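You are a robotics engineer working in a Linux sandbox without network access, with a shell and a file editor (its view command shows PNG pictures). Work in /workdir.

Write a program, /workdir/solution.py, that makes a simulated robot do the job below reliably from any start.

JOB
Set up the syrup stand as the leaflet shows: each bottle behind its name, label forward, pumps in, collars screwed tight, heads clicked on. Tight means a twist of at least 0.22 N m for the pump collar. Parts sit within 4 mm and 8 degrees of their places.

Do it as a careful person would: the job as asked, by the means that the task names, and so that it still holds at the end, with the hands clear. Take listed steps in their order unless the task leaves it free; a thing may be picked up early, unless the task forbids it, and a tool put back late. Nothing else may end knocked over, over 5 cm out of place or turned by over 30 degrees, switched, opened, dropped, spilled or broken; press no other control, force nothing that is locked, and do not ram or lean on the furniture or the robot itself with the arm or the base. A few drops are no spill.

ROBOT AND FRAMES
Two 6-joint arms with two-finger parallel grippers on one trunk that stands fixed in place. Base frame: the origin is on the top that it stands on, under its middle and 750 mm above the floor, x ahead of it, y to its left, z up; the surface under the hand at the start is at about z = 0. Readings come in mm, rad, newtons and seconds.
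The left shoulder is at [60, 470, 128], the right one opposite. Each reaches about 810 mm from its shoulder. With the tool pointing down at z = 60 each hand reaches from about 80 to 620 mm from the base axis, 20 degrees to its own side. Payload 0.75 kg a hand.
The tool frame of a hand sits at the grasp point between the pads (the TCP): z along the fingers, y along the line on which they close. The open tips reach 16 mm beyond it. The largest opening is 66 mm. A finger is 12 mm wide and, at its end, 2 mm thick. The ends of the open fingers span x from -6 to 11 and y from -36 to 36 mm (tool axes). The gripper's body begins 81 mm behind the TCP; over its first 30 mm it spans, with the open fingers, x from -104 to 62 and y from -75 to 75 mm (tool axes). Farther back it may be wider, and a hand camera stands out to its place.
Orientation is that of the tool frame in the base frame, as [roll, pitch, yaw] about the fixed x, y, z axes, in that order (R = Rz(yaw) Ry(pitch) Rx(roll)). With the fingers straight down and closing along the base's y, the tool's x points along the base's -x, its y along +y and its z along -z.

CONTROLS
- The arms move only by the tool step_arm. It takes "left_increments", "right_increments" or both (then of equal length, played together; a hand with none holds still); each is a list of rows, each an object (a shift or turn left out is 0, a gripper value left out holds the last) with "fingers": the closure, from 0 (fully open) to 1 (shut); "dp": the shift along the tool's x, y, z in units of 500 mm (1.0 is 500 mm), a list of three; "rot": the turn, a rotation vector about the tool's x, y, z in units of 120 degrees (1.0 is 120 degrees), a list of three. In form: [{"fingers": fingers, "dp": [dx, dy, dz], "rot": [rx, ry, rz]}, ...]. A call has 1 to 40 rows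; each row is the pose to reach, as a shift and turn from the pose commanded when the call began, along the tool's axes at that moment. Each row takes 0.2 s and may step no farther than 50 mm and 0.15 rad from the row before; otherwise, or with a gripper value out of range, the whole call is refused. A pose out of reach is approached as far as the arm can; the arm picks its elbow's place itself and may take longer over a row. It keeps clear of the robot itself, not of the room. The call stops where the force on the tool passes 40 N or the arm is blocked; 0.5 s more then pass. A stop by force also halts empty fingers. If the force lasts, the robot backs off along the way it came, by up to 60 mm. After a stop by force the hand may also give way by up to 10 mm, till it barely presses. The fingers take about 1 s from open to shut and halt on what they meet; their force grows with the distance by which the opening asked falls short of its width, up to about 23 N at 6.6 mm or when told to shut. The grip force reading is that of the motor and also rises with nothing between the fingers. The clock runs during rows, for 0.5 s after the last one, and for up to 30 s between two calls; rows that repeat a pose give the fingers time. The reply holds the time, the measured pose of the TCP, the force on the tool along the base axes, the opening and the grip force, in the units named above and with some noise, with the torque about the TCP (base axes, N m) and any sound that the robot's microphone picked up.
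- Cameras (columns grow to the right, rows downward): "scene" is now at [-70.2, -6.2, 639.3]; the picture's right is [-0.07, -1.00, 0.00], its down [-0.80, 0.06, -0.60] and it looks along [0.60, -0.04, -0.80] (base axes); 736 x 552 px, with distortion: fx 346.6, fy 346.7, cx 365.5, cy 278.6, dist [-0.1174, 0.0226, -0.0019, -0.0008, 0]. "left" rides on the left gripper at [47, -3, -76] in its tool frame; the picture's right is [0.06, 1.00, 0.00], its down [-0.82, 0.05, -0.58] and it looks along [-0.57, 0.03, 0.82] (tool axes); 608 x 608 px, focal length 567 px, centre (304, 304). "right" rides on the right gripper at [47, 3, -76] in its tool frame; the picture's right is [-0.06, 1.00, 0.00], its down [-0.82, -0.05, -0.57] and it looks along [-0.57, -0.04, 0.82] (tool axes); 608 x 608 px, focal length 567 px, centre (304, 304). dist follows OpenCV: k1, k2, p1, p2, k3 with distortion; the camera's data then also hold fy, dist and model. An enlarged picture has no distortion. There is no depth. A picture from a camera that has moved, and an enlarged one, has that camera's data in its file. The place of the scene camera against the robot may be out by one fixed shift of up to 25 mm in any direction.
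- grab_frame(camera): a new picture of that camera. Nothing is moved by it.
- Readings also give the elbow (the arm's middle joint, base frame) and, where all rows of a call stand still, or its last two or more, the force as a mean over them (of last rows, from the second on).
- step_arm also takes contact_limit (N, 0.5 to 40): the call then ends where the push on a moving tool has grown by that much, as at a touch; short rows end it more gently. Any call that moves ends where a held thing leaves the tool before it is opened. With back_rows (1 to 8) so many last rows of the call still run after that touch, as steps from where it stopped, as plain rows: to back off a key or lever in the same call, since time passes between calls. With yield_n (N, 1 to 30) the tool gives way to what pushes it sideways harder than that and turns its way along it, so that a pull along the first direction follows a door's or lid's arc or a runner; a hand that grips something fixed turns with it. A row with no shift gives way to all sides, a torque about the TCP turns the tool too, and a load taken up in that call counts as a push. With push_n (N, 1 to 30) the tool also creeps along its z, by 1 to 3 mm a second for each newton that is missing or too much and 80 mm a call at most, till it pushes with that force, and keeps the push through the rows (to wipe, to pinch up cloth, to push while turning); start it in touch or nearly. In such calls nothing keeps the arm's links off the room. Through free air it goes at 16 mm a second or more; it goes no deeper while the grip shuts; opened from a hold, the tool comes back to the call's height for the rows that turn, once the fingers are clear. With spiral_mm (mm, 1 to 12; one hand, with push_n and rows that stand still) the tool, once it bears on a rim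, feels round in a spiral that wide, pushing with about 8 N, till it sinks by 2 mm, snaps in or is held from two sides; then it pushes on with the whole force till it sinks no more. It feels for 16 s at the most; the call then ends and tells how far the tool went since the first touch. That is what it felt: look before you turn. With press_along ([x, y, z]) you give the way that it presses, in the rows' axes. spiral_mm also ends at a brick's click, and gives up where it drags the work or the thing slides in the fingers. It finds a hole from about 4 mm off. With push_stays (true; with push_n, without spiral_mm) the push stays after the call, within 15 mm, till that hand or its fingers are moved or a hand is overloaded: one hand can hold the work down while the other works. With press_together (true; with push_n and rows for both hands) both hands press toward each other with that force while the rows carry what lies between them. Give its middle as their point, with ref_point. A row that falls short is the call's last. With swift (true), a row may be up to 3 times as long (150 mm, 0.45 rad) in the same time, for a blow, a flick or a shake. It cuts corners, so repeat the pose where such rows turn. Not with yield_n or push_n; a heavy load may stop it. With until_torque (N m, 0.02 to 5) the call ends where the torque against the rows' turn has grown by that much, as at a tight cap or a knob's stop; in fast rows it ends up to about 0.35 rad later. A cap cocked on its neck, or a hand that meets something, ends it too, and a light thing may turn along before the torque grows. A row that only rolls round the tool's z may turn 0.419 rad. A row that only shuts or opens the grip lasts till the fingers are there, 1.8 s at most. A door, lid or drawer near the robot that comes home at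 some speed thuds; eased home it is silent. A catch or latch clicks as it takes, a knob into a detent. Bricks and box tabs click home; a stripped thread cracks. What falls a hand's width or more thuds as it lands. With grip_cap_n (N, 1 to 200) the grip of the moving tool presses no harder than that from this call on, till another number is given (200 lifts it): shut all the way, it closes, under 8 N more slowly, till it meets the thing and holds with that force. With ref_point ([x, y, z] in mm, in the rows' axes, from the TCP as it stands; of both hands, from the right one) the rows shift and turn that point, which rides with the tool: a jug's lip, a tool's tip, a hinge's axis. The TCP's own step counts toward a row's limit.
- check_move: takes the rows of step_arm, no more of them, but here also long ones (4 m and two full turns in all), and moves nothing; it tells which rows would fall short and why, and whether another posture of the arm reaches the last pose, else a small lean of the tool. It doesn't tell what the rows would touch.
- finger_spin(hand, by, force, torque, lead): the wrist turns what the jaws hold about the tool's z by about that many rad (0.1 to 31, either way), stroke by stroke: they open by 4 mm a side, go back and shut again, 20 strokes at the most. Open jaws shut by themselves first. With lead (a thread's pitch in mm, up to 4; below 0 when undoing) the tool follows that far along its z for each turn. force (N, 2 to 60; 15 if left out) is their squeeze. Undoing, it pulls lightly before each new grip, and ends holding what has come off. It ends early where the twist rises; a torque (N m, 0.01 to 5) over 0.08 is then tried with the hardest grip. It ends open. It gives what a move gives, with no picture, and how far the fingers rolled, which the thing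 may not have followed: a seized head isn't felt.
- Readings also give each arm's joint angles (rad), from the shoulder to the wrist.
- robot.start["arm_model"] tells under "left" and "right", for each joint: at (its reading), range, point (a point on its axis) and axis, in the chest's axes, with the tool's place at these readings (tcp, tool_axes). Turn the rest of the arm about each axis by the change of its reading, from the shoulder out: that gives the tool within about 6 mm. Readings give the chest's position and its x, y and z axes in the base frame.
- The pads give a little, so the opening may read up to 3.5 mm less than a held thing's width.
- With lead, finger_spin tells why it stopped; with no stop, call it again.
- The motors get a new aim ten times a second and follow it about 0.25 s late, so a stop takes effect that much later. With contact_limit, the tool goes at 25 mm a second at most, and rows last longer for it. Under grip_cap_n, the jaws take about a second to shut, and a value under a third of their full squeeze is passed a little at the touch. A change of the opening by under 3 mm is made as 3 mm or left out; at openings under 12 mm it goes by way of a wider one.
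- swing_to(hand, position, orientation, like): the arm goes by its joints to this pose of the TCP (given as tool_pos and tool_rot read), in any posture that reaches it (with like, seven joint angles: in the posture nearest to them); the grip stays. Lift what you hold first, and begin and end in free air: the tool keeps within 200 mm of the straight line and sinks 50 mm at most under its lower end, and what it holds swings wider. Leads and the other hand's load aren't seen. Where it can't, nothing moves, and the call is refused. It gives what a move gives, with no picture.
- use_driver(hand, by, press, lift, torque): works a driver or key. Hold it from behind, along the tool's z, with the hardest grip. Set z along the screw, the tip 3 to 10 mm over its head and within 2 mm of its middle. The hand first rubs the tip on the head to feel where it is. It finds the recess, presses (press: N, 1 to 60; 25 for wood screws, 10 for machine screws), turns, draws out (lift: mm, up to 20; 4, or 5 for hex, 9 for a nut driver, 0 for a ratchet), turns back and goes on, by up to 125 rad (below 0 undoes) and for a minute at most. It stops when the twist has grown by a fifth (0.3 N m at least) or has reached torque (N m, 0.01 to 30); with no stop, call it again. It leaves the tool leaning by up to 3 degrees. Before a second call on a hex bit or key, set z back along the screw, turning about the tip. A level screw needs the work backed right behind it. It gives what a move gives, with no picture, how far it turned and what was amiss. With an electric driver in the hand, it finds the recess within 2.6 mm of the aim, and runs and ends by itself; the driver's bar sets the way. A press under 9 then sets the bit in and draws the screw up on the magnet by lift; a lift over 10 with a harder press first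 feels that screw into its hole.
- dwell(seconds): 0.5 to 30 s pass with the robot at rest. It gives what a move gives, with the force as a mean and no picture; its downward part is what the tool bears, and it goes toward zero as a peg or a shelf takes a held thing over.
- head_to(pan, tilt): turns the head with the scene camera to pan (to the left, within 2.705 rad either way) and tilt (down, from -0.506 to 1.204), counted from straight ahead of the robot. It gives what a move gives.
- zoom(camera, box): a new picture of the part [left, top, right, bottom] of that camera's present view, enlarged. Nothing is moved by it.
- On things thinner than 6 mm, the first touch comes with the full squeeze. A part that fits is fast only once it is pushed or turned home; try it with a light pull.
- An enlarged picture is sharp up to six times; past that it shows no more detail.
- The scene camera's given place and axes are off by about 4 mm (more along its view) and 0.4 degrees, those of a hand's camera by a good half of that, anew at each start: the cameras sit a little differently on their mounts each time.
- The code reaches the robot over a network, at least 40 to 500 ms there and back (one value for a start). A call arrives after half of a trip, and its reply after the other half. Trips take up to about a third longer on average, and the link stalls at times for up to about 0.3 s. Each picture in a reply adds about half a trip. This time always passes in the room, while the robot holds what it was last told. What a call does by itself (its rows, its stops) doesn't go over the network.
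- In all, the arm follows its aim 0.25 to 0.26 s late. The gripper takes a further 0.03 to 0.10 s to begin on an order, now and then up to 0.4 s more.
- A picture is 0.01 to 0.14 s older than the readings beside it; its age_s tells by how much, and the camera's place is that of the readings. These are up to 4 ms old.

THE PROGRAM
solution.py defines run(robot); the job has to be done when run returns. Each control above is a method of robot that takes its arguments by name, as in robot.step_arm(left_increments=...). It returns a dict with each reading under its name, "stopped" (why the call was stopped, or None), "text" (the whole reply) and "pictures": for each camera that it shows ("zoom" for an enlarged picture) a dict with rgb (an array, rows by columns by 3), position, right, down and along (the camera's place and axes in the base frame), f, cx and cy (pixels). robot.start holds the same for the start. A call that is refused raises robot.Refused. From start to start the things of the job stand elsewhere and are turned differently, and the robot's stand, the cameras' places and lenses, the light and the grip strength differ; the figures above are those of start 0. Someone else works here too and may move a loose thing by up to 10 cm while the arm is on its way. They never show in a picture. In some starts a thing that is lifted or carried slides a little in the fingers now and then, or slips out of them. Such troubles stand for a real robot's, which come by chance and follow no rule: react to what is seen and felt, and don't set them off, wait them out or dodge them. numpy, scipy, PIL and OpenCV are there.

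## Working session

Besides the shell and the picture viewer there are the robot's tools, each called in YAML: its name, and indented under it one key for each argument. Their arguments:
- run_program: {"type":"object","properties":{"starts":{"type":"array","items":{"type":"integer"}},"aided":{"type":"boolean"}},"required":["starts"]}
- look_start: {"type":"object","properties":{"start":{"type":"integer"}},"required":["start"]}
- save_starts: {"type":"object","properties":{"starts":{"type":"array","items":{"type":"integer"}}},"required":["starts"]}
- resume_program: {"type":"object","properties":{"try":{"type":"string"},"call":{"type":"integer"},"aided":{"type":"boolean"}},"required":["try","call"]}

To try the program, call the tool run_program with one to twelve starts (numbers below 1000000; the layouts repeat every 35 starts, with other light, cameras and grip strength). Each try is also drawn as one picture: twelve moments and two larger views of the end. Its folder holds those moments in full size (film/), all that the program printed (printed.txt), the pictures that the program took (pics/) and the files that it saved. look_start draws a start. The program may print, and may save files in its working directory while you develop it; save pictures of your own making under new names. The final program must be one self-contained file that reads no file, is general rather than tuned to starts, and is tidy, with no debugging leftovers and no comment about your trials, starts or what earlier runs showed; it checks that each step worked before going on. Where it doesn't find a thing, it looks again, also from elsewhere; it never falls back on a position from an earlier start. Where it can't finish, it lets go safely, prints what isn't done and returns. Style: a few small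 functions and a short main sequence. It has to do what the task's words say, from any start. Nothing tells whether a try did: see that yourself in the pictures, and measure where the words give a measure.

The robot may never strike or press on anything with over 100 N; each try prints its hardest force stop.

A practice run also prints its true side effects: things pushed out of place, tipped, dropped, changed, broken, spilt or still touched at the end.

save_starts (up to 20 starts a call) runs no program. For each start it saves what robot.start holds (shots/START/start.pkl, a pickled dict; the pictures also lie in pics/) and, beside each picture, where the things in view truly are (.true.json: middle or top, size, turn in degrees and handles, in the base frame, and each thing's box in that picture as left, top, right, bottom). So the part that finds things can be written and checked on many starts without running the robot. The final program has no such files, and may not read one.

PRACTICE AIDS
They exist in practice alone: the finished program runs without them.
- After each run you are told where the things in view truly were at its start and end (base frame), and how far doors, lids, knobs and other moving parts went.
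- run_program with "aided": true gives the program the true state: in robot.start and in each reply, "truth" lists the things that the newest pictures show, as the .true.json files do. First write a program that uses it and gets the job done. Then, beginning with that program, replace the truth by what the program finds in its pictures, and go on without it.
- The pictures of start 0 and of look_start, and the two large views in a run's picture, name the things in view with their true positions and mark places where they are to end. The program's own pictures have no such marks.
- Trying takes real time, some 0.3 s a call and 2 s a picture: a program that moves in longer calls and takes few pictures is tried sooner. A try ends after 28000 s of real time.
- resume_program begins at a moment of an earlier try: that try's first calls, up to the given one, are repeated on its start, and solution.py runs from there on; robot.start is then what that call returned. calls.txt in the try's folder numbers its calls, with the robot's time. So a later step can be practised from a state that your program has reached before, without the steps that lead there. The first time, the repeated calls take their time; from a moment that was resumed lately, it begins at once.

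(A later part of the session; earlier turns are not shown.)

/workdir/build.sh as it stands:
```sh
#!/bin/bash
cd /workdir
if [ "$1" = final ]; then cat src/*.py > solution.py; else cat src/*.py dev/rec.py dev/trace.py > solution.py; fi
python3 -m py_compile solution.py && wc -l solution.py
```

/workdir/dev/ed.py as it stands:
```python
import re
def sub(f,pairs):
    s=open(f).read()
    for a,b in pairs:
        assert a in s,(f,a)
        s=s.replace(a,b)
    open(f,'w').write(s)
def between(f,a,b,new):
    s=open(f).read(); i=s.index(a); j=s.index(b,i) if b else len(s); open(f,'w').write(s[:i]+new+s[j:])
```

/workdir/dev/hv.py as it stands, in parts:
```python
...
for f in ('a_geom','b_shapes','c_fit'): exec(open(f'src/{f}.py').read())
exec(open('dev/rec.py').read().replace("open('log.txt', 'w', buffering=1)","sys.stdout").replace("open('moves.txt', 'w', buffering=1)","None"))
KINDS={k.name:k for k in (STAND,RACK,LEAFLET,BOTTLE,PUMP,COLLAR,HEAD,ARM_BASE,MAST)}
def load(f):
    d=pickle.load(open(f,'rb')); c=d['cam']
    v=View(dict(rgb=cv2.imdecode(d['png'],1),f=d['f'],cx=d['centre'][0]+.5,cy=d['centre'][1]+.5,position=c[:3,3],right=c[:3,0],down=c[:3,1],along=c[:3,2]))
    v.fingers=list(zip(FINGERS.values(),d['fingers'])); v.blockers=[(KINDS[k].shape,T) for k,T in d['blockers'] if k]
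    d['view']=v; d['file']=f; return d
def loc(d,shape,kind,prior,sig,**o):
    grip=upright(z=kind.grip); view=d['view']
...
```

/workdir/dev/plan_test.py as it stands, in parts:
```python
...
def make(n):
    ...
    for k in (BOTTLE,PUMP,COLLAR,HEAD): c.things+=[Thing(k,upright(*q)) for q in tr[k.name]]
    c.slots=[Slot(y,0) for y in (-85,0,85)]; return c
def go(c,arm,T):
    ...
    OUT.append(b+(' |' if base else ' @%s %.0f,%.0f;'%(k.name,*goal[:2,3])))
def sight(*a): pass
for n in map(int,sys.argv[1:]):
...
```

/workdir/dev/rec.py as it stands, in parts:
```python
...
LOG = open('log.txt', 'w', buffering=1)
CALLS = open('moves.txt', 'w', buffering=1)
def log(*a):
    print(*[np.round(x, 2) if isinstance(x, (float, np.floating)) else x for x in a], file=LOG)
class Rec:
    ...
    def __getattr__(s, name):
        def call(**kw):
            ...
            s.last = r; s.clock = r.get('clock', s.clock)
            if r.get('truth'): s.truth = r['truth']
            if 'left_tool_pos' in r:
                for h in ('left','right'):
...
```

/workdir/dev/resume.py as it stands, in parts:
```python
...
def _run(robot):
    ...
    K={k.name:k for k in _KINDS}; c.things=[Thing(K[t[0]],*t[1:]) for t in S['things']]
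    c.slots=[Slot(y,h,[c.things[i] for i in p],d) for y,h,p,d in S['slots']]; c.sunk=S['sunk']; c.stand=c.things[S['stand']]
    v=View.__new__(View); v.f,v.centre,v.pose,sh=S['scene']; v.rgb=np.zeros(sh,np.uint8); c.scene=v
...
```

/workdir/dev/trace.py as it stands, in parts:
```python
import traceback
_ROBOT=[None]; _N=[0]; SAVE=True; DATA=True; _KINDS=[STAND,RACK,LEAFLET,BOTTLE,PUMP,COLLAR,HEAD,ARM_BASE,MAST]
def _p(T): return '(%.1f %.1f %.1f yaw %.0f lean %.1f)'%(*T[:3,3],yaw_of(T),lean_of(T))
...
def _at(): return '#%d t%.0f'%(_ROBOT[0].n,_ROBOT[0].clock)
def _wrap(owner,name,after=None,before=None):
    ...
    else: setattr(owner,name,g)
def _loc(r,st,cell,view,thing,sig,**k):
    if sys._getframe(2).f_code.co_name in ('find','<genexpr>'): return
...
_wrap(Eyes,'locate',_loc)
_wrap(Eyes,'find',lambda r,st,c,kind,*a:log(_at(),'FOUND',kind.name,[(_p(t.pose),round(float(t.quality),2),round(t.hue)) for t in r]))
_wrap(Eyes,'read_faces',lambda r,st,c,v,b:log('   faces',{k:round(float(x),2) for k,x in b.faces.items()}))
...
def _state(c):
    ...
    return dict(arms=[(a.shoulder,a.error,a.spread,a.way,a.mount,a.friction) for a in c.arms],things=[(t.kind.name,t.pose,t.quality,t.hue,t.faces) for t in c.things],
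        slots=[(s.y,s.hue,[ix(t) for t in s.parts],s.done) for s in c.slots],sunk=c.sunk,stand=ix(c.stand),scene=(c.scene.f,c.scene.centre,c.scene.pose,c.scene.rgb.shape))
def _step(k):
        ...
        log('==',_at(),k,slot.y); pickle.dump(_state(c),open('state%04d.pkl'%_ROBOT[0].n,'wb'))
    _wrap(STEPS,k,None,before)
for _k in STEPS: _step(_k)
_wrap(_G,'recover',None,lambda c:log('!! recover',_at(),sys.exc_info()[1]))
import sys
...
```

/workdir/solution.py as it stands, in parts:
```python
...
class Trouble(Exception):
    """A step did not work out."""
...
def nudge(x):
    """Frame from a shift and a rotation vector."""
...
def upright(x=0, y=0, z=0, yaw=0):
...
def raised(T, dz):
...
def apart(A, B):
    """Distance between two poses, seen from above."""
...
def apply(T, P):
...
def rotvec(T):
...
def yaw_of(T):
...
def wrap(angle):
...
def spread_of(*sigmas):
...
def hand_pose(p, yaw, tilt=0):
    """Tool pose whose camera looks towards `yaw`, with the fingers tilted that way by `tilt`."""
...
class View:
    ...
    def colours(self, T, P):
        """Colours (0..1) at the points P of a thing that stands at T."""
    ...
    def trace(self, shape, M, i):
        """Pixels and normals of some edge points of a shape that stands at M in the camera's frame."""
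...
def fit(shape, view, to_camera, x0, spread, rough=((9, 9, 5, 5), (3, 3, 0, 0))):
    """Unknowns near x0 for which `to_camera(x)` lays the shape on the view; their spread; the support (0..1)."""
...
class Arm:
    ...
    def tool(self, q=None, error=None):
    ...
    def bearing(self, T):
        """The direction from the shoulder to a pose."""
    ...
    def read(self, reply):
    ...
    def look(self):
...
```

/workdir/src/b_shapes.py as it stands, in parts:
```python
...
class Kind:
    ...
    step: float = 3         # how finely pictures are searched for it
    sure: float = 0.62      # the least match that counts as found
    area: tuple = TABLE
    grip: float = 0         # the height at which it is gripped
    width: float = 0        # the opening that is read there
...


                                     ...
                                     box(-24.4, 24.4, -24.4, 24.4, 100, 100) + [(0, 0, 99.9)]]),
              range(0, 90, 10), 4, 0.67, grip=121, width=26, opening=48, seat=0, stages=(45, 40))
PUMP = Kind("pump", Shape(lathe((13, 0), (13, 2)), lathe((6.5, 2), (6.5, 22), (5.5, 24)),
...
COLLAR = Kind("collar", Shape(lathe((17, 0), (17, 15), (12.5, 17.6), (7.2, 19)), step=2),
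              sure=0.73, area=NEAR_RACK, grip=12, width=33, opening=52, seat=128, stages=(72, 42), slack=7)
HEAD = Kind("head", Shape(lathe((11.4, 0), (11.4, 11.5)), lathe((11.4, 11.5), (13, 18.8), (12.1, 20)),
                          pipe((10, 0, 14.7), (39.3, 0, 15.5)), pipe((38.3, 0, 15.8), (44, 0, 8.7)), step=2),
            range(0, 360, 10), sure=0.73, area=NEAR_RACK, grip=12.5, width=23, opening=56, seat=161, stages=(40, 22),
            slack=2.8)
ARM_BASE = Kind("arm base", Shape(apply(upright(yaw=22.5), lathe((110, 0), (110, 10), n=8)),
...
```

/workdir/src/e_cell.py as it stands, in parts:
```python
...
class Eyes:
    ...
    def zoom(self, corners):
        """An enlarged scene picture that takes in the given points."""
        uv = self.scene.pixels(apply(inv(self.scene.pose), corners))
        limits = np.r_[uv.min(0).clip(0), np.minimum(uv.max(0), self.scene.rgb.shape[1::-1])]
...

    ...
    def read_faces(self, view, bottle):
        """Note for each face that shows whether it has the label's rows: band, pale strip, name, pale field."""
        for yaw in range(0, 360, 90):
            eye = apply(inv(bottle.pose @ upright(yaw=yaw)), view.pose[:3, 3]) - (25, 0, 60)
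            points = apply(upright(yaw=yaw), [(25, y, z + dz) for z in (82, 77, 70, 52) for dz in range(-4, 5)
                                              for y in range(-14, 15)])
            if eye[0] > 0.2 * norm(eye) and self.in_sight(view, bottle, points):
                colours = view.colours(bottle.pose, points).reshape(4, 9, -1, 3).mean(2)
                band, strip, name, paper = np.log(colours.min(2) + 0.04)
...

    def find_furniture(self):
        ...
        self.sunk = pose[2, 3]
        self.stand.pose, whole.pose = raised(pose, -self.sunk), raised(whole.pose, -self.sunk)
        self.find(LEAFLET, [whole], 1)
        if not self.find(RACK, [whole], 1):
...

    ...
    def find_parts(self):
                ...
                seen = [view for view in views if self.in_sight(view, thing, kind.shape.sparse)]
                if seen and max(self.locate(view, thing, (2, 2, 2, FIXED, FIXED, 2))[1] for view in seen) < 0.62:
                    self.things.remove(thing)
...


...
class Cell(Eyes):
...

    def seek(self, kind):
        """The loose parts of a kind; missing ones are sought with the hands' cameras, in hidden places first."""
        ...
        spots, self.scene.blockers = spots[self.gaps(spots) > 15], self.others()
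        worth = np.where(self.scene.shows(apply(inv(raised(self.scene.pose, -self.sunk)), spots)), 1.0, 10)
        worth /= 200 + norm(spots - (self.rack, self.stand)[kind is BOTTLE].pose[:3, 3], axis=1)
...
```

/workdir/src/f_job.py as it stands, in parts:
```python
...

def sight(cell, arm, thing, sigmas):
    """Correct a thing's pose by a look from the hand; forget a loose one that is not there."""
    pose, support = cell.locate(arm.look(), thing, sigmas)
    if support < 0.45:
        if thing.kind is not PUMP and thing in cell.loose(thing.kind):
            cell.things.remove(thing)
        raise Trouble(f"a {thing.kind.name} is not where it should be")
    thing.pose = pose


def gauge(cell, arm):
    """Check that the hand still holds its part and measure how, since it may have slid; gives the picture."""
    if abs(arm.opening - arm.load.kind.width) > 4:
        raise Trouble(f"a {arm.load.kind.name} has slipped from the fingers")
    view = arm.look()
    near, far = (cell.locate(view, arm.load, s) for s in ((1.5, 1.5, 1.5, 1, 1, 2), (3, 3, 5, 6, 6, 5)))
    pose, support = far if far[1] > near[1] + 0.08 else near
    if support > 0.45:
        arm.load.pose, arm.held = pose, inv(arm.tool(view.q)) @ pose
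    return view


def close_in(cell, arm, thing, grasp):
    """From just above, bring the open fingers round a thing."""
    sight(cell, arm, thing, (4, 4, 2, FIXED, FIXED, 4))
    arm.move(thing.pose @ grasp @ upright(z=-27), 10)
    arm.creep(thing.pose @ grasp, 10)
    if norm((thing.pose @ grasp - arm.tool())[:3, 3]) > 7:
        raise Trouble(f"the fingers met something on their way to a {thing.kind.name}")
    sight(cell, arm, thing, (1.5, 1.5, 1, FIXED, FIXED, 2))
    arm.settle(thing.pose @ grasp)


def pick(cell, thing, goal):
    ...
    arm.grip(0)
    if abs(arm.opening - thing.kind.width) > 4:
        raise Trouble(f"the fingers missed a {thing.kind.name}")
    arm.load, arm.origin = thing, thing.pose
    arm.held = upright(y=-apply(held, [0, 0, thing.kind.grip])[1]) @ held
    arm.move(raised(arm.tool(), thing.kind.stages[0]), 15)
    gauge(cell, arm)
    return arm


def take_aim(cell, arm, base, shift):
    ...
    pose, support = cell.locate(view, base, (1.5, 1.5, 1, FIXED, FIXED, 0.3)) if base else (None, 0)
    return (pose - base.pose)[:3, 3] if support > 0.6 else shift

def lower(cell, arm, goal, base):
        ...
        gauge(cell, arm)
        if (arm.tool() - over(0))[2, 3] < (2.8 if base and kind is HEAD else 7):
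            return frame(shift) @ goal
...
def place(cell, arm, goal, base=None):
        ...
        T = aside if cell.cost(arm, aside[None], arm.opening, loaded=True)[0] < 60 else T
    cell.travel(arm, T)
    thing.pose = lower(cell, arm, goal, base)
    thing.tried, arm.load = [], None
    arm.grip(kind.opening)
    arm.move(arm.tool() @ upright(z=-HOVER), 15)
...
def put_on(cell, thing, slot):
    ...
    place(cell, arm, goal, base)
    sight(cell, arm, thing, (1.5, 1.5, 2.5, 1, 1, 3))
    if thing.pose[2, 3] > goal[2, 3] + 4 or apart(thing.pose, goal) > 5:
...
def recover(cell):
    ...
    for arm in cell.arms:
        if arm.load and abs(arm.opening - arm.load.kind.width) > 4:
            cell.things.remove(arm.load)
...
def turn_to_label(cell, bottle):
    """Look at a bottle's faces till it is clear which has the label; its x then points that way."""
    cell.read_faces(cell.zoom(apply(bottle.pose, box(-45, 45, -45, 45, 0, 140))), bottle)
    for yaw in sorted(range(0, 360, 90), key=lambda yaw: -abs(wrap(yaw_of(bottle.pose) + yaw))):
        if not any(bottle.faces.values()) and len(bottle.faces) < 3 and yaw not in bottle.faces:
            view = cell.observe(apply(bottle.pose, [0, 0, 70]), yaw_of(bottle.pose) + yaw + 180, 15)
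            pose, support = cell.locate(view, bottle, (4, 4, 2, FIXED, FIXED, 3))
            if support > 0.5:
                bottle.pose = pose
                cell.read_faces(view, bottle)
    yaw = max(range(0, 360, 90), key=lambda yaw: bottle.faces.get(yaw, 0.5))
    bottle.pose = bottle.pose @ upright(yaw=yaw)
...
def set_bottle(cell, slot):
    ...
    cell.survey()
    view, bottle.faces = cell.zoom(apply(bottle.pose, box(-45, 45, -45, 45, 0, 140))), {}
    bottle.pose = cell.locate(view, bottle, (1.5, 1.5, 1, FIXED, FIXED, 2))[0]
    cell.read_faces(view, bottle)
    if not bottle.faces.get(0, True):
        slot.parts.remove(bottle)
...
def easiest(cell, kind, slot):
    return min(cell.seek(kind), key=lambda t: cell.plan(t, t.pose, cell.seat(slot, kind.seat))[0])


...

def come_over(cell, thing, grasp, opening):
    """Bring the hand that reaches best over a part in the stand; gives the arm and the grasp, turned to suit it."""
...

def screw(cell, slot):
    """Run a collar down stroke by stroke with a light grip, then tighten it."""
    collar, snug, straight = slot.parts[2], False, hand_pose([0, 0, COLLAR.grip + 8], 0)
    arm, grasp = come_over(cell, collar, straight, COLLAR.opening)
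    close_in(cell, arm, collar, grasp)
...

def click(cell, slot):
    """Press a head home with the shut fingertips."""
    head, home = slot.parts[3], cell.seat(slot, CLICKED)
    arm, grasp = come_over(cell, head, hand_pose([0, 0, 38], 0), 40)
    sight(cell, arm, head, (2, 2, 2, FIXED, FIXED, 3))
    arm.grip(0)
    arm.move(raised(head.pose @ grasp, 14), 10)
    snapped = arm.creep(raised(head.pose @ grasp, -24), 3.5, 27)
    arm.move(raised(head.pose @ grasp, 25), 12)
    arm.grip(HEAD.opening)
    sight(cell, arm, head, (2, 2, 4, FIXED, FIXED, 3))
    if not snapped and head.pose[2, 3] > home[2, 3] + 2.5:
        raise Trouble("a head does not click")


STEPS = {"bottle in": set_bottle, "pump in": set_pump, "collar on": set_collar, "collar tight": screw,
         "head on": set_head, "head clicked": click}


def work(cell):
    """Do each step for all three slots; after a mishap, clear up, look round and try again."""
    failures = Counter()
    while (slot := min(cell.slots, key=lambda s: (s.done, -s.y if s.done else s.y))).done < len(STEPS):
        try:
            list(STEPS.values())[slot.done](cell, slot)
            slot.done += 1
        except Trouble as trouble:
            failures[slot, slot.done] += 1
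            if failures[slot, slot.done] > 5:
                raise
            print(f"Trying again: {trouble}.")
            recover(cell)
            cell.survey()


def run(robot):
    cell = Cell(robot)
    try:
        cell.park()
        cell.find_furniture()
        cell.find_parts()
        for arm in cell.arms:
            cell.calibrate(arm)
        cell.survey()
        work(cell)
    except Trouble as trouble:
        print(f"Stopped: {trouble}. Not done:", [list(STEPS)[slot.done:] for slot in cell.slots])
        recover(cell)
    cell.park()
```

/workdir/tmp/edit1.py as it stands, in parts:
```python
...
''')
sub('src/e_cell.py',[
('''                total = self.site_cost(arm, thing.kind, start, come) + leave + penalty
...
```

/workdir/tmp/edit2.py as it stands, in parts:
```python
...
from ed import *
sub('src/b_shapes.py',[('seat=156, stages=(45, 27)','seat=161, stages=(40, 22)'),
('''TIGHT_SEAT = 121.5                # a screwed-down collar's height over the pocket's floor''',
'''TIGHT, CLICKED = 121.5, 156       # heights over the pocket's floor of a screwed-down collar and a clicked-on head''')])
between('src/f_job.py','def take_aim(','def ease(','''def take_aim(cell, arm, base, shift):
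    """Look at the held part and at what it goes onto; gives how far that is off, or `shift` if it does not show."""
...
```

```bash
cd /workdir && python3 - <<'E'
import sys; sys.path.insert(0,'dev')
from ed import *
sub('src/b_shapes.py',[
("""    sure: float = 0.62      # the least match that counts as found
""","""    sure: float = 0.62      # the least match that counts as found
    least: float = 0.45     # the least match that bears this out from close by
"""),
("range(0, 90, 10), 4, 0.67, grip","range(0, 90, 10), 4, sure=0.67, grip"),
("sure=0.73, area=NEAR_RACK, grip=12, width=33, opening=52, seat=128, stages=(72, 42), slack=7)","sure=0.73, least=0.58, area=NEAR_RACK,\n              grip=12, width=33, opening=52, seat=128, stages=(72, 42), slack=7)"),
("range(0, 360, 10), sure=0.73, area=NEAR_RACK, grip=12.5, width=23, opening=56, seat=161, stages=(40, 22),\n            slack=2.8)","range(0, 360, 10), sure=0.73, least=0.58, area=NEAR_RACK,\n            grip=12.5, width=23, opening=56, seat=161, stages=(40, 22), slack=2.8)"),
])
sub('src/e_cell.py',[
("        self.stand.pose, whole.pose = raised(pose, -self.sunk), raised(whole.pose, -self.sunk)\n",
 "        self.stand.pose, whole.pose, self.scene.pose = (raised(T, -self.sunk) for T in (pose, whole.pose, self.scene.pose))\n"),
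("inv(raised(self.scene.pose, -self.sunk))","inv(self.scene.pose)"),
("""                if seen and max(""","""                if seen and thing.pose[2, 3] < 20 and max("""),
])
between('src/f_job.py',"def sight(","def close_in",'''def sight(cell, arm, thing, sigmas):
    """Correct a thing's pose by a look from the hand; forget a loose one that is not there."""
    pose, support = cell.locate(arm.look(), thing, sigmas)
    if support < thing.kind.least:
        if thing.kind is not PUMP and thing in cell.loose(thing.kind):
            cell.things.remove(thing)
            cell.mistaken.append(thing)
        raise Trouble(f"a {thing.kind.name} is not where it should be")
    thing.pose = pose


def refit(cell, arm, view, near, far):
    """Correct how the hand holds its part: by a little, or by more if that matches the view clearly better."""
    little, more = (cell.locate(view, arm.load, sigmas, arm.tool()) for sigmas in (near, far))
    pose, support = more if more[1] > little[1] + 0.05 else little
    if support > 0.45:
        arm.load.pose, arm.held = pose, inv(arm.tool()) @ pose


def gauge(cell, arm):
    """Check that the hand still holds its part and measure how, since it may have slid; gives the picture."""
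    if not arm.holds(arm.load.kind):
        raise Trouble(f"a {arm.load.kind.name} has slipped from the fingers")
    view = arm.look()
    if arm.load.kind is BOTTLE:  # its foot is out of the hand camera's sight
        refit(cell, arm, cell.close_up(arm.load), (1.5, 1.5, 1.5, 1, 1.5, 1.5), (3, 1.5, 4, 1, 6, 3))
        refit(cell, arm, view, (1.5, 1, 1.5, 0.3, 0.3, 1), (4, 1.5, 5, 0.3, 0.3, 2))
    else:
        refit(cell, arm, view, (1.5, 1, 1.5, 1, 1, 2), (4, 1.5, 5, 1.5, 7, 5))
    return view


''')
sub('src/f_job.py',[
("    if abs(arm.opening - thing.kind.width) > 4:\n        raise Trouble(f\"the fingers missed","    if not arm.holds(thing.kind):\n        raise Trouble(f\"the fingers missed"),
("""    arm.move(raised(arm.tool(), thing.kind.stages[0]), 15)
    gauge(cell, arm)
""","""    arm.move(raised(arm.tool(), thing.kind.stages[0]), 15)
    if not arm.holds(thing.kind):
        raise Trouble(f"a {thing.kind.name} has slipped from the fingers")
"""),
("if support > 0.6 else shift","if support > 0.68 else shift"),
("< (2.8 if base and kind is HEAD else 7):","< (kind.slack if base else 12):"),
("""    cell.travel(arm, T)
    thing.pose = lower(""","""    cell.travel(arm, T)
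    if base and cell.track(cell.stand):
        raise Trouble("the stand has been shifted")
    thing.pose = lower("""),
("sight(cell, arm, thing, (1.5, 1.5, 2.5, 1, 1, 3))","sight(cell, arm, thing, (1.5, 1.5, 2.5, 1, 1, 4))"),
("""        if arm.load and abs(arm.opening - arm.load.kind.width) > 4:""","""        if arm.load and not arm.holds(arm.load.kind):"""),
("""    cell.read_faces(cell.zoom(apply(bottle.pose, box(-45, 45, -45, 45, 0, 140))), bottle)
    for yaw in sorted(range(0, 360, 90), key=lambda yaw: -abs(wrap(yaw_of(bottle.pose) + yaw))):
        if not any(bottle.faces.values()) and len(bottle.faces) < 3 and yaw not in bottle.faces:
            view = cell.observe(apply(bottle.pose, [0, 0, 70]), yaw_of(bottle.pose) + yaw + 180, 15)
            pose, support = cell.locate(view, bottle, (4, 4, 2, FIXED, FIXED, 3))
            if support > 0.5:
                bottle.pose = pose
                cell.read_faces(view, bottle)
""","""    cell.read_faces(cell.close_up(bottle), bottle)
    for yaw in sorted(range(0, 360, 90), key=lambda yaw: -abs(wrap(yaw_of(bottle.pose) + yaw))):
        if not any(bottle.faces.values()) and len(bottle.faces) < 3 and yaw not in bottle.faces:
            if view := cell.observe(apply(bottle.pose, [0, 0, 70]), yaw_of(bottle.pose) + yaw + 180, 15):
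                cell.read_faces(view, bottle)
"""),
("""    view, bottle.faces = cell.zoom(apply(bottle.pose, box(-45, 45, -45, 45, 0, 140))), {}
    bottle.pose = cell.locate(view, bottle, (1.5, 1.5, 1, FIXED, FIXED, 2))[0]
    cell.read_faces(view, bottle)
""","""    bottle.faces = {}
    cell.read_faces(cell.close_up(bottle), bottle)
"""),
("""    return min(cell.seek(kind), key=lambda t: cell.plan(t, t.pose, cell.seat(slot, kind.seat))[0])
""","""    \"\"\"The loose part that lies on the slot already, or else the one that is easiest to bring there.\"\"\"
    goal = cell.seat(slot, kind.seat)
    return min(cell.seek(kind), key=lambda t: (apart(t.pose, goal) > 30, cell.plan(t, t.pose, goal)[0]))
"""),
("arm, grasp = come_over(cell, collar, straight, COLLAR.opening)","arm, grasp = come_over(cell, collar, [straight], COLLAR.opening)"),
])
between('src/f_job.py',"def come_over(","def screw",'''def come_over(cell, thing, grasps, opening):
    """Bring a hand over a part in the stand, in the first of the grasps that it reaches well; gives both."""
    options = []
    for arm, (rank, grasp) in product(cell.arms, enumerate(grasps)):
        grasp = upright(yaw=arm.bearing(thing.pose) - yaw_of(thing.pose)) @ grasp
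        T = thing.pose @ grasp @ upright(z=-HOVER)
        options.append((cell.cost(arm, T[None], opening, [thing])[0] + 15 * rank, arm, grasp, T))
    _, arm, grasp, T = min(options, key=lambda option: option[0])
    arm.grip(opening, grip_cap_n=200)
    cell.travel(arm, T)
    return arm, grasp


''')
between('src/f_job.py',"def click(","STEPS =",'''def click(cell, slot):
    """Check that a head points forward and press it home with the shut fingertips."""
    head, home = slot.parts[3], cell.seat(slot, CLICKED)
    tips = [hand_pose([0, 0, 20], 0, tilt) @ upright(-0.3 * tilt, 0, -18) for tilt in (0, 10, 20)]
    arm, grasp = come_over(cell, head, tips, 50)
    sight(cell, arm, head, (2, 2, 2, FIXED, FIXED, 9))
    if abs(wrap(yaw_of(head.pose) - yaw_of(home))) > 4.5:
        slot.parts.pop()
        raise Trouble("a head does not point forward")
    arm.grip(0)
    arm.move(raised(head.pose @ grasp, 14), 10)
    snapped = arm.creep(raised(head.pose @ grasp, -24), 3.5, 27)
    arm.move(raised(head.pose @ grasp, 25), 12)
    arm.grip(HEAD.opening)
    head.pose = raised(head.pose, home[2, 3] - head.pose[2, 3] + 2)
    sight(cell, arm, head, (2, 2, 3, FIXED, FIXED, 4))
    if not snapped and head.pose[2, 3] > home[2, 3] + 2.5:
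        raise Trouble("a head does not click")


''')
between('src/f_job.py',"def work(",None,'''def work(cell):
    """Do each step for all three slots; after a mishap, clear up, look round and try again."""
    failures, upset = Counter(), False
    while (slot := min(cell.slots, key=lambda s: (s.done, -s.y if s.done else s.y))).done < len(STEPS):
        try:
            if upset:
                recover(cell)
                cell.survey()
            upset = False
            list(STEPS.values())[slot.done](cell, slot)
            slot.done += 1
        except (Trouble, cell.robot.Refused) as trouble:
            failures[slot, slot.done] += 1
            if failures[slot, slot.done] > 5:
                raise
            print(f"Trying again: {trouble}.")
            upset, slot.done = True, min(slot.done, FIRST_STEP[len(slot.parts)])


def run(robot):
    cell = Cell(robot)
    try:
        cell.park()
        cell.find_furniture()
        cell.find_parts()
        for arm in cell.arms:
            cell.calibrate(arm)
        cell.survey()
        work(cell)
    except (Trouble, robot.Refused) as trouble:
        print(f"Stopped: {trouble}. Not done:", [list(STEPS)[slot.done:] for slot in cell.slots])
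        with suppress(Trouble, robot.Refused):
            recover(cell)
    with suppress(Trouble, robot.Refused):
        cell.park()
''')
sub('src/f_job.py',[('''"head clicked": click}
''','''"head clicked": click}
FIRST_STEP = 0, 1, 2, 4, 6  # the step that puts on the first, the second, ... part
''')])
sub('src/e_cell.py',[
('''        """Note for each face that shows whether it has the label's rows: band, pale strip, name, pale field."""
''','''        """Note for each face that shows whether it has the label's rows: band, pale strip, name, pale field."""
        pose, support = self.locate(view, bottle, (3, 3, 1.5, FIXED, FIXED, 3))
        if support < BOTTLE.least:
            raise Trouble("a bottle is not where it should be")
'''),
("eye = apply(inv(bottle.pose @ upright(yaw=yaw)), view.pose[:3, 3])","eye = apply(inv(pose @ upright(yaw=yaw)), view.pose[:3, 3])"),
("colours = view.colours(bottle.pose, points)","colours = view.colours(pose, points)"),
])
E
python3 - <<'E'
s=open('/workdir/dev/trace.py').read()
i=s.index('def _loc('); j=s.index("_wrap(Eyes,'find',")
s=s[:i]+'''def _true(thing,pose):
    tr=_ROBOT[0].truth
    if not tr or _OFF[0] is None: return None
    if isinstance(tr,dict): tr=tr.get('things',[])
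    n={'bottle':'syrup','pump':'dip pump','collar':'collar','head':'pump head','stand':'syrup stand','rack':'rack'}.get(thing.kind.name,'?')
    c=apply(pose,{'bottle':(0,0,66),'pump':(0,0,-42),'collar':(0,0,9.5),'head':(16.5,0,10)}.get(thing.kind.name,(0,0,17)))-_OFF[0]
    tr=[t for t in tr if t['name'].endswith(n) and 'centre' in t]
    if not tr: return None
    t=min(tr,key=lambda t:norm(t['centre']-c))
    return dict(t,err=(c-t['centre']),dyaw=wrap(yaw_of(pose)-t['yaw']+90),off=_OFF[0])
_OFF=[None]
def _loc(r,st,cell,view,thing,sig,*a):
    fr=sys._getframe(2); names=[]
    while fr and len(names)<4:
        if fr.f_code.co_name not in ('g','<genexpr>','refit'): names.append(fr.f_code.co_name)
        fr=fr.f_back
    who=names[0]
    if who in ('find','find_parts'): return
    D=inv(thing.pose)@r[0]; scene=view.pose[2,3]>500; t=_true(thing,r[0])
    _N[0]+=1; tag='o%03d_%s'%(_N[0],thing.kind.name)
    if DATA: pickle.dump(dict(png=cv2.imencode('.png',view.rgb)[1] if getattr(view,'tag',None) is None else None,same=getattr(view,'tag',None),f=view.f,centre=view.centre,cam=view.pose,fingers=[T for _,T in view.fingers],blockers=[(next((k.name for k in _KINDS if k.shape is s),None),T) for s,T in view.blockers],prior=thing.pose,pose=r[0],sig=sig,who=who,scene=scene,axes=a[0] if a else None,true=t,sup=r[1]),open(tag+'.pkl','wb'))
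    if getattr(view,'tag',None) is None: view.tag=tag
    log('   ',_at(),who,'S' if scene else 'H',tag,_p(r[0]),'moved',(r[0]-thing.pose)[:3,3].round(1),np.degrees(rotvec(D)).round(1),'sup %.2f'%r[1],t and 'ERR %s yaw %.0f TILT %s'%(t['err'].round(1),t['dyaw'] if len(thing.kind.yaws)>1 else 0,t.get('tilt')) or '')
_wrap(Eyes,'locate',_loc)
def _off(r,st,c):
    y=min((-30,-80,-130),key=lambda y:abs(y-c.stand.pose[1,3])); _OFF[0]=np.r_[c.stand.pose[:2,3]-(263,y),0]; log('OFF',_OFF[0])
_wrap(Eyes,'find_furniture',_off)
_wrap(Eyes,'track',lambda r,st,c,t:r and log('   SHIFTED',t.kind.name,_p(t.pose)))
'''+s[j:]
s=s.replace("""    _wrap(STEPS,k,None,before)""","""    def after(r,st,c,slot):
        if PROBE: c.locate(c.close_up(slot.parts[-1]),slot.parts[-1],(2,2,3,FIXED,FIXED,6))
    _wrap(STEPS,k,after,before)""").replace("SAVE=True;","PROBE=True;")
s=s.replace("sunk=c.sunk,stand=ix(c.stand),","sunk=c.sunk,stand=ix(c.stand),rack=ix(c.rack),off=_OFF[0],")
s=s.replace("_wrap(_G,'recover',None,lambda c:log('!! recover',_at(),sys.exc_info()[1]))","""_print=print
def print(*a,**k):
    if 'file' not in k: _print('!!',_at(),*a,file=LOG)
    _print(*a,**k)
_wrap(_G,'gauge',lambda r,st,c,arm:PROBE and arm.load.kind is PUMP and c.locate(c.close_up(arm.load),arm.load,(2,2,2,1.5,1.5,1)))""")
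open('/workdir/dev/trace.py','w').write(s)
s=open('/workdir/dev/rec.py').read()
s=s.replace("            if r.get('truth'): s.truth = r['truth']\n","""            if r.get('truth') and r.get('pictures'):
                s.truth = r['truth']
                print(s.n, name, s.clock, repr(s.truth), file=TRUTH)
""").replace("CALLS = open('moves.txt', 'w', buffering=1)","CALLS = open('moves.txt', 'w', buffering=1)\nTRUTH = open('truth.txt', 'w', buffering=1)")
open('/workdir/dev/rec.py','w').write(s)
for f in ('hv','data'):
    s=open(f'/workdir/dev/{f}.py').read()
    s=s.replace('''.replace("open('moves.txt', 'w', buffering=1)","None")''','''.replace("open('moves.txt', 'w', buffering=1)","None").replace("open('truth.txt', 'w', buffering=1)","None")''')
    if f=='hv':
        s=s.replace("d=pickle.load(open(f,'rb')); c=d['cam']","d=pickle.load(open(f,'rb')); c=d['cam']\n    if d['png'] is None: d['png']=pickle.load(open(f.rsplit('/',1)[0]+'/'+d['same']+'.pkl','rb'))['png']")
        s=s.replace("zip(FINGERS.values(),d['fingers'])","zip(list(FINGERS.values())*2,d['fingers'])")
        s=s[:s.index('def loc(')]+'''def loc(d,prior,sig,axes=None,kind=None):
    kind=kind or KINDS[d['file'].split('_')[-1][:-4]]; view=d['view']; pivot=prior@upright(z=kind.grip)
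    if axes is not None: pivot[:3,:3]=axes[:3,:3]
    if len(kind.yaws)==1: sig=(*sig[:5],0.01)
    moved=lambda x: pivot@nudge(x)@inv(pivot)@prior
    x,_,s=fit(kind.shape,view,lambda x:inv(view.pose)@moved(x),np.zeros(6),spread_of(sig))
    return moved(x),s
'''
    open(f'/workdir/dev/{f}.py','w').write(s)
s=open('/workdir/dev/resume.py').read()
s=s.replace("c.stand=c.things[S['stand']]","c.stand=c.things[S['stand']]; c.rack=c.things[S['rack']]; c.mistaken=[]; _OFF[0]=S['off']")
open('/workdir/dev/resume.py','w').write(s)
s=open('/workdir/dev/plan_test.py').read()
s=s.replace("c.slots=[Slot","c.rack=c.things[1]; c.slots=[Slot")
open('/workdir/dev/plan_test.py','w').write(s)
E
cd /workdir; ./build.sh; python3 -m pyflakes solution.py 2>/dev/null | head; timeout 500 python3 dev/plan_test.py 0 10 22; grep -l truth runs/0*/printed.txt | head -3; grep -rn "truth" dev/e*.py | head -5
```

```text
1304 solution.py
layout 0 stand -80.0
   bottle R35 t30 g13 2/29 1/59 @head 150,-120; R19 t20 g16 7/32 3/13 | L24 t30 g22 0/19 0/20 | L8 t10 g22 0/18 0/12 | 11s
runs/004_start0/printed.txt
runs/005_start0/printed.txt
dev/e2.py:15:        MOV.append((h,tag,q.copy(),{k:v for k,v in x.r.items() if k not in('pictures','truth')}))
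dev/e3.py:6:        MOV.append((h,tag,qc[h].copy(),{k:v for k,v in x.r.items() if k not in('pictures','truth')}))
dev/e7.py:8:        r=robot.zoom(camera='scene',box=box); OUT[tag]=dict(r['pictures']['zoom'],truth=r.get('truth')); return View(OUT[tag])
dev/e7.py:9:    r=robot.grab_frame(camera='scene'); OUT['full']=dict(r['pictures']['scene'],truth=r.get('truth'))Traceback (most recent call last):
  File "/workdir/dev/plan_test.py", line 36, in <module>
    put_on(c,c.loose(k)[-1] if k is BOTTLE else easiest(c,k,slot),slot)
                                                ~~~~~~~^^^^^^^^^^
  File "<string>", line 196, in easiest
  File "<string>", line 307, in seek
AttributeError: 'NoneType' object has no attribute 'blockers' and no __dict__ for setting new attributes
```

```bash
cd /workdir && python3 - <<'E'
import sys; sys.path.insert(0,'dev')
from ed import *
sub('src/e_cell.py',[('''        if support < BOTTLE.least:
            raise Trouble("a bottle is not where it should be")
''',''),
("            if eye[0] > 0.2 * norm(eye) and self.in_sight(view, bottle, points):","            if support > BOTTLE.least and eye[0] > 0.2 * norm(eye) and self.in_sight(view, bottle, points):")])
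between('src/e_cell.py',"    def seek(",None,'''    def comb(self, kind):
        """Look for missing parts with the hands' cameras, first where the scene camera does not see."""
        spots = grid(*[(*side, 20) for side in kind.area], (10, 11))
        spots, self.scene.blockers = spots[self.gaps(spots) > 15], self.others()
        worth = np.where(self.scene.shows(apply(inv(self.scene.pose), spots)), 1.0, 10)
        worth /= 200 + norm(spots - (self.stand if kind is BOTTLE else self.rack).pose[:3, 3], axis=1)
        near = norm(spots[:, None] - spots, axis=2) < 60
        while self.missing(kind) and worth.any():
            best = np.argmax((near @ worth) * (worth > 0))
            worth[near[best]] = 0
            if view := self.observe(spots[best]):
                self.find(kind, [view], self.missing(kind))
                worth[view.shows(apply(inv(view.pose), spots[:, None] + box(-15, 15, -15, 15, 0, 0))).all(1)] = 0

    def seek(self, kind):
        """The loose parts of a kind."""
        if self.missing(kind) and kind is not PUMP:
            self.comb(kind)
        if not self.loose(kind):
            self.mistaken = []
            raise Trouble(f"no {kind.name} is to be found")
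        return self.loose(kind)
''')
E
./build.sh; timeout 500 python3 dev/plan_test.py 0 10 22; grep -m1 -A6 truth runs/005_start0/printed.txt | cut -c1-600
```

```text
1307 solution.py
layout 0 stand -80.0
   bottle R35 t30 g13 2/29 1/59 @head 150,-120; R19 t20 g16 7/32 3/13 | L24 t30 g22 0/19 0/20 | L8 t10 g22 0/18 0/12 | 11s
   pump R67 t30 g7 1/42 172/32 | R56 t10 g7 0/39 114/36 | R47 t0 g7 0/40 5/13 | 16s
   collar R16 t20 g22 0/58 0/28 | R0 t0 g22 0/41 0/17 | R8 t0 g13 23/17 43/17 | 19s
   head R36 t10 g22 0/65 65/17 | R0 t0 g22 36/20 0/24 | R0 t0 g22 0/28 0/27 | 23s
layout 10 stand -80.0
   bottle R8 t10 g22 1/19 0/12 | L24 t30 g22 1/20 0/12 | L8 t10 g22 0/36 0/26 | 4s
   pump R67 t30 g7 1/33 170/32 | R56 t10 g7 0/39 110/35 | R47 t0 g7 0/40 8/27 | 8s
   collar R16 t20 g22 0/52 0/39 | R0 t0 g22 0/41 0/17 | R15 t10 g14 32/42 22/14 | 12s
   head R53 t10 g11 19/34 62/32 | R0 t0 g22 25/22 0/25 | R179 t30 g3 skew 25/21 730/61 | 25s
layout 22 stand -80.0
   bottle R25 t30 g18 0/28 2/15 | L24 t30 g22 0/28 0/12 | L8 t10 g22 0/17 0/11 | 2s
   pump R67 t30 g7 1/32 170/32 | R56 t10 g7 0/39 109/35 | R47 t0 g7 0/40 9/33 | 7s
   collar R16 t20 g22 0/37 0/29 | R0 t0 g20 0/32 0/17 | R31 t20 g11 0/57 0/15 | 10s
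   head R68 t10 g10 20/33 125/27 | R20 t10 g18 76/27 6/23 | R148 t45 g8 skew 8/30 22/17 @head 150,-160; R15 t0 g13 218/57 1/28 | 27s
taken dict_keys(['stopped', 'text', 'taken', 'truth', 'pictures'])
clock: 11.9
left_tool_pos: [396.7, 470.9, 274.9]
left_tool_rot: [-3.142, -0.012, 3.141]
left_ft_force: [0.9, -0.3, 0.7]
left_mean force: [0.4, -0.15, 0.37]
left_moment: [0.02, 0.05, -0.01]
```

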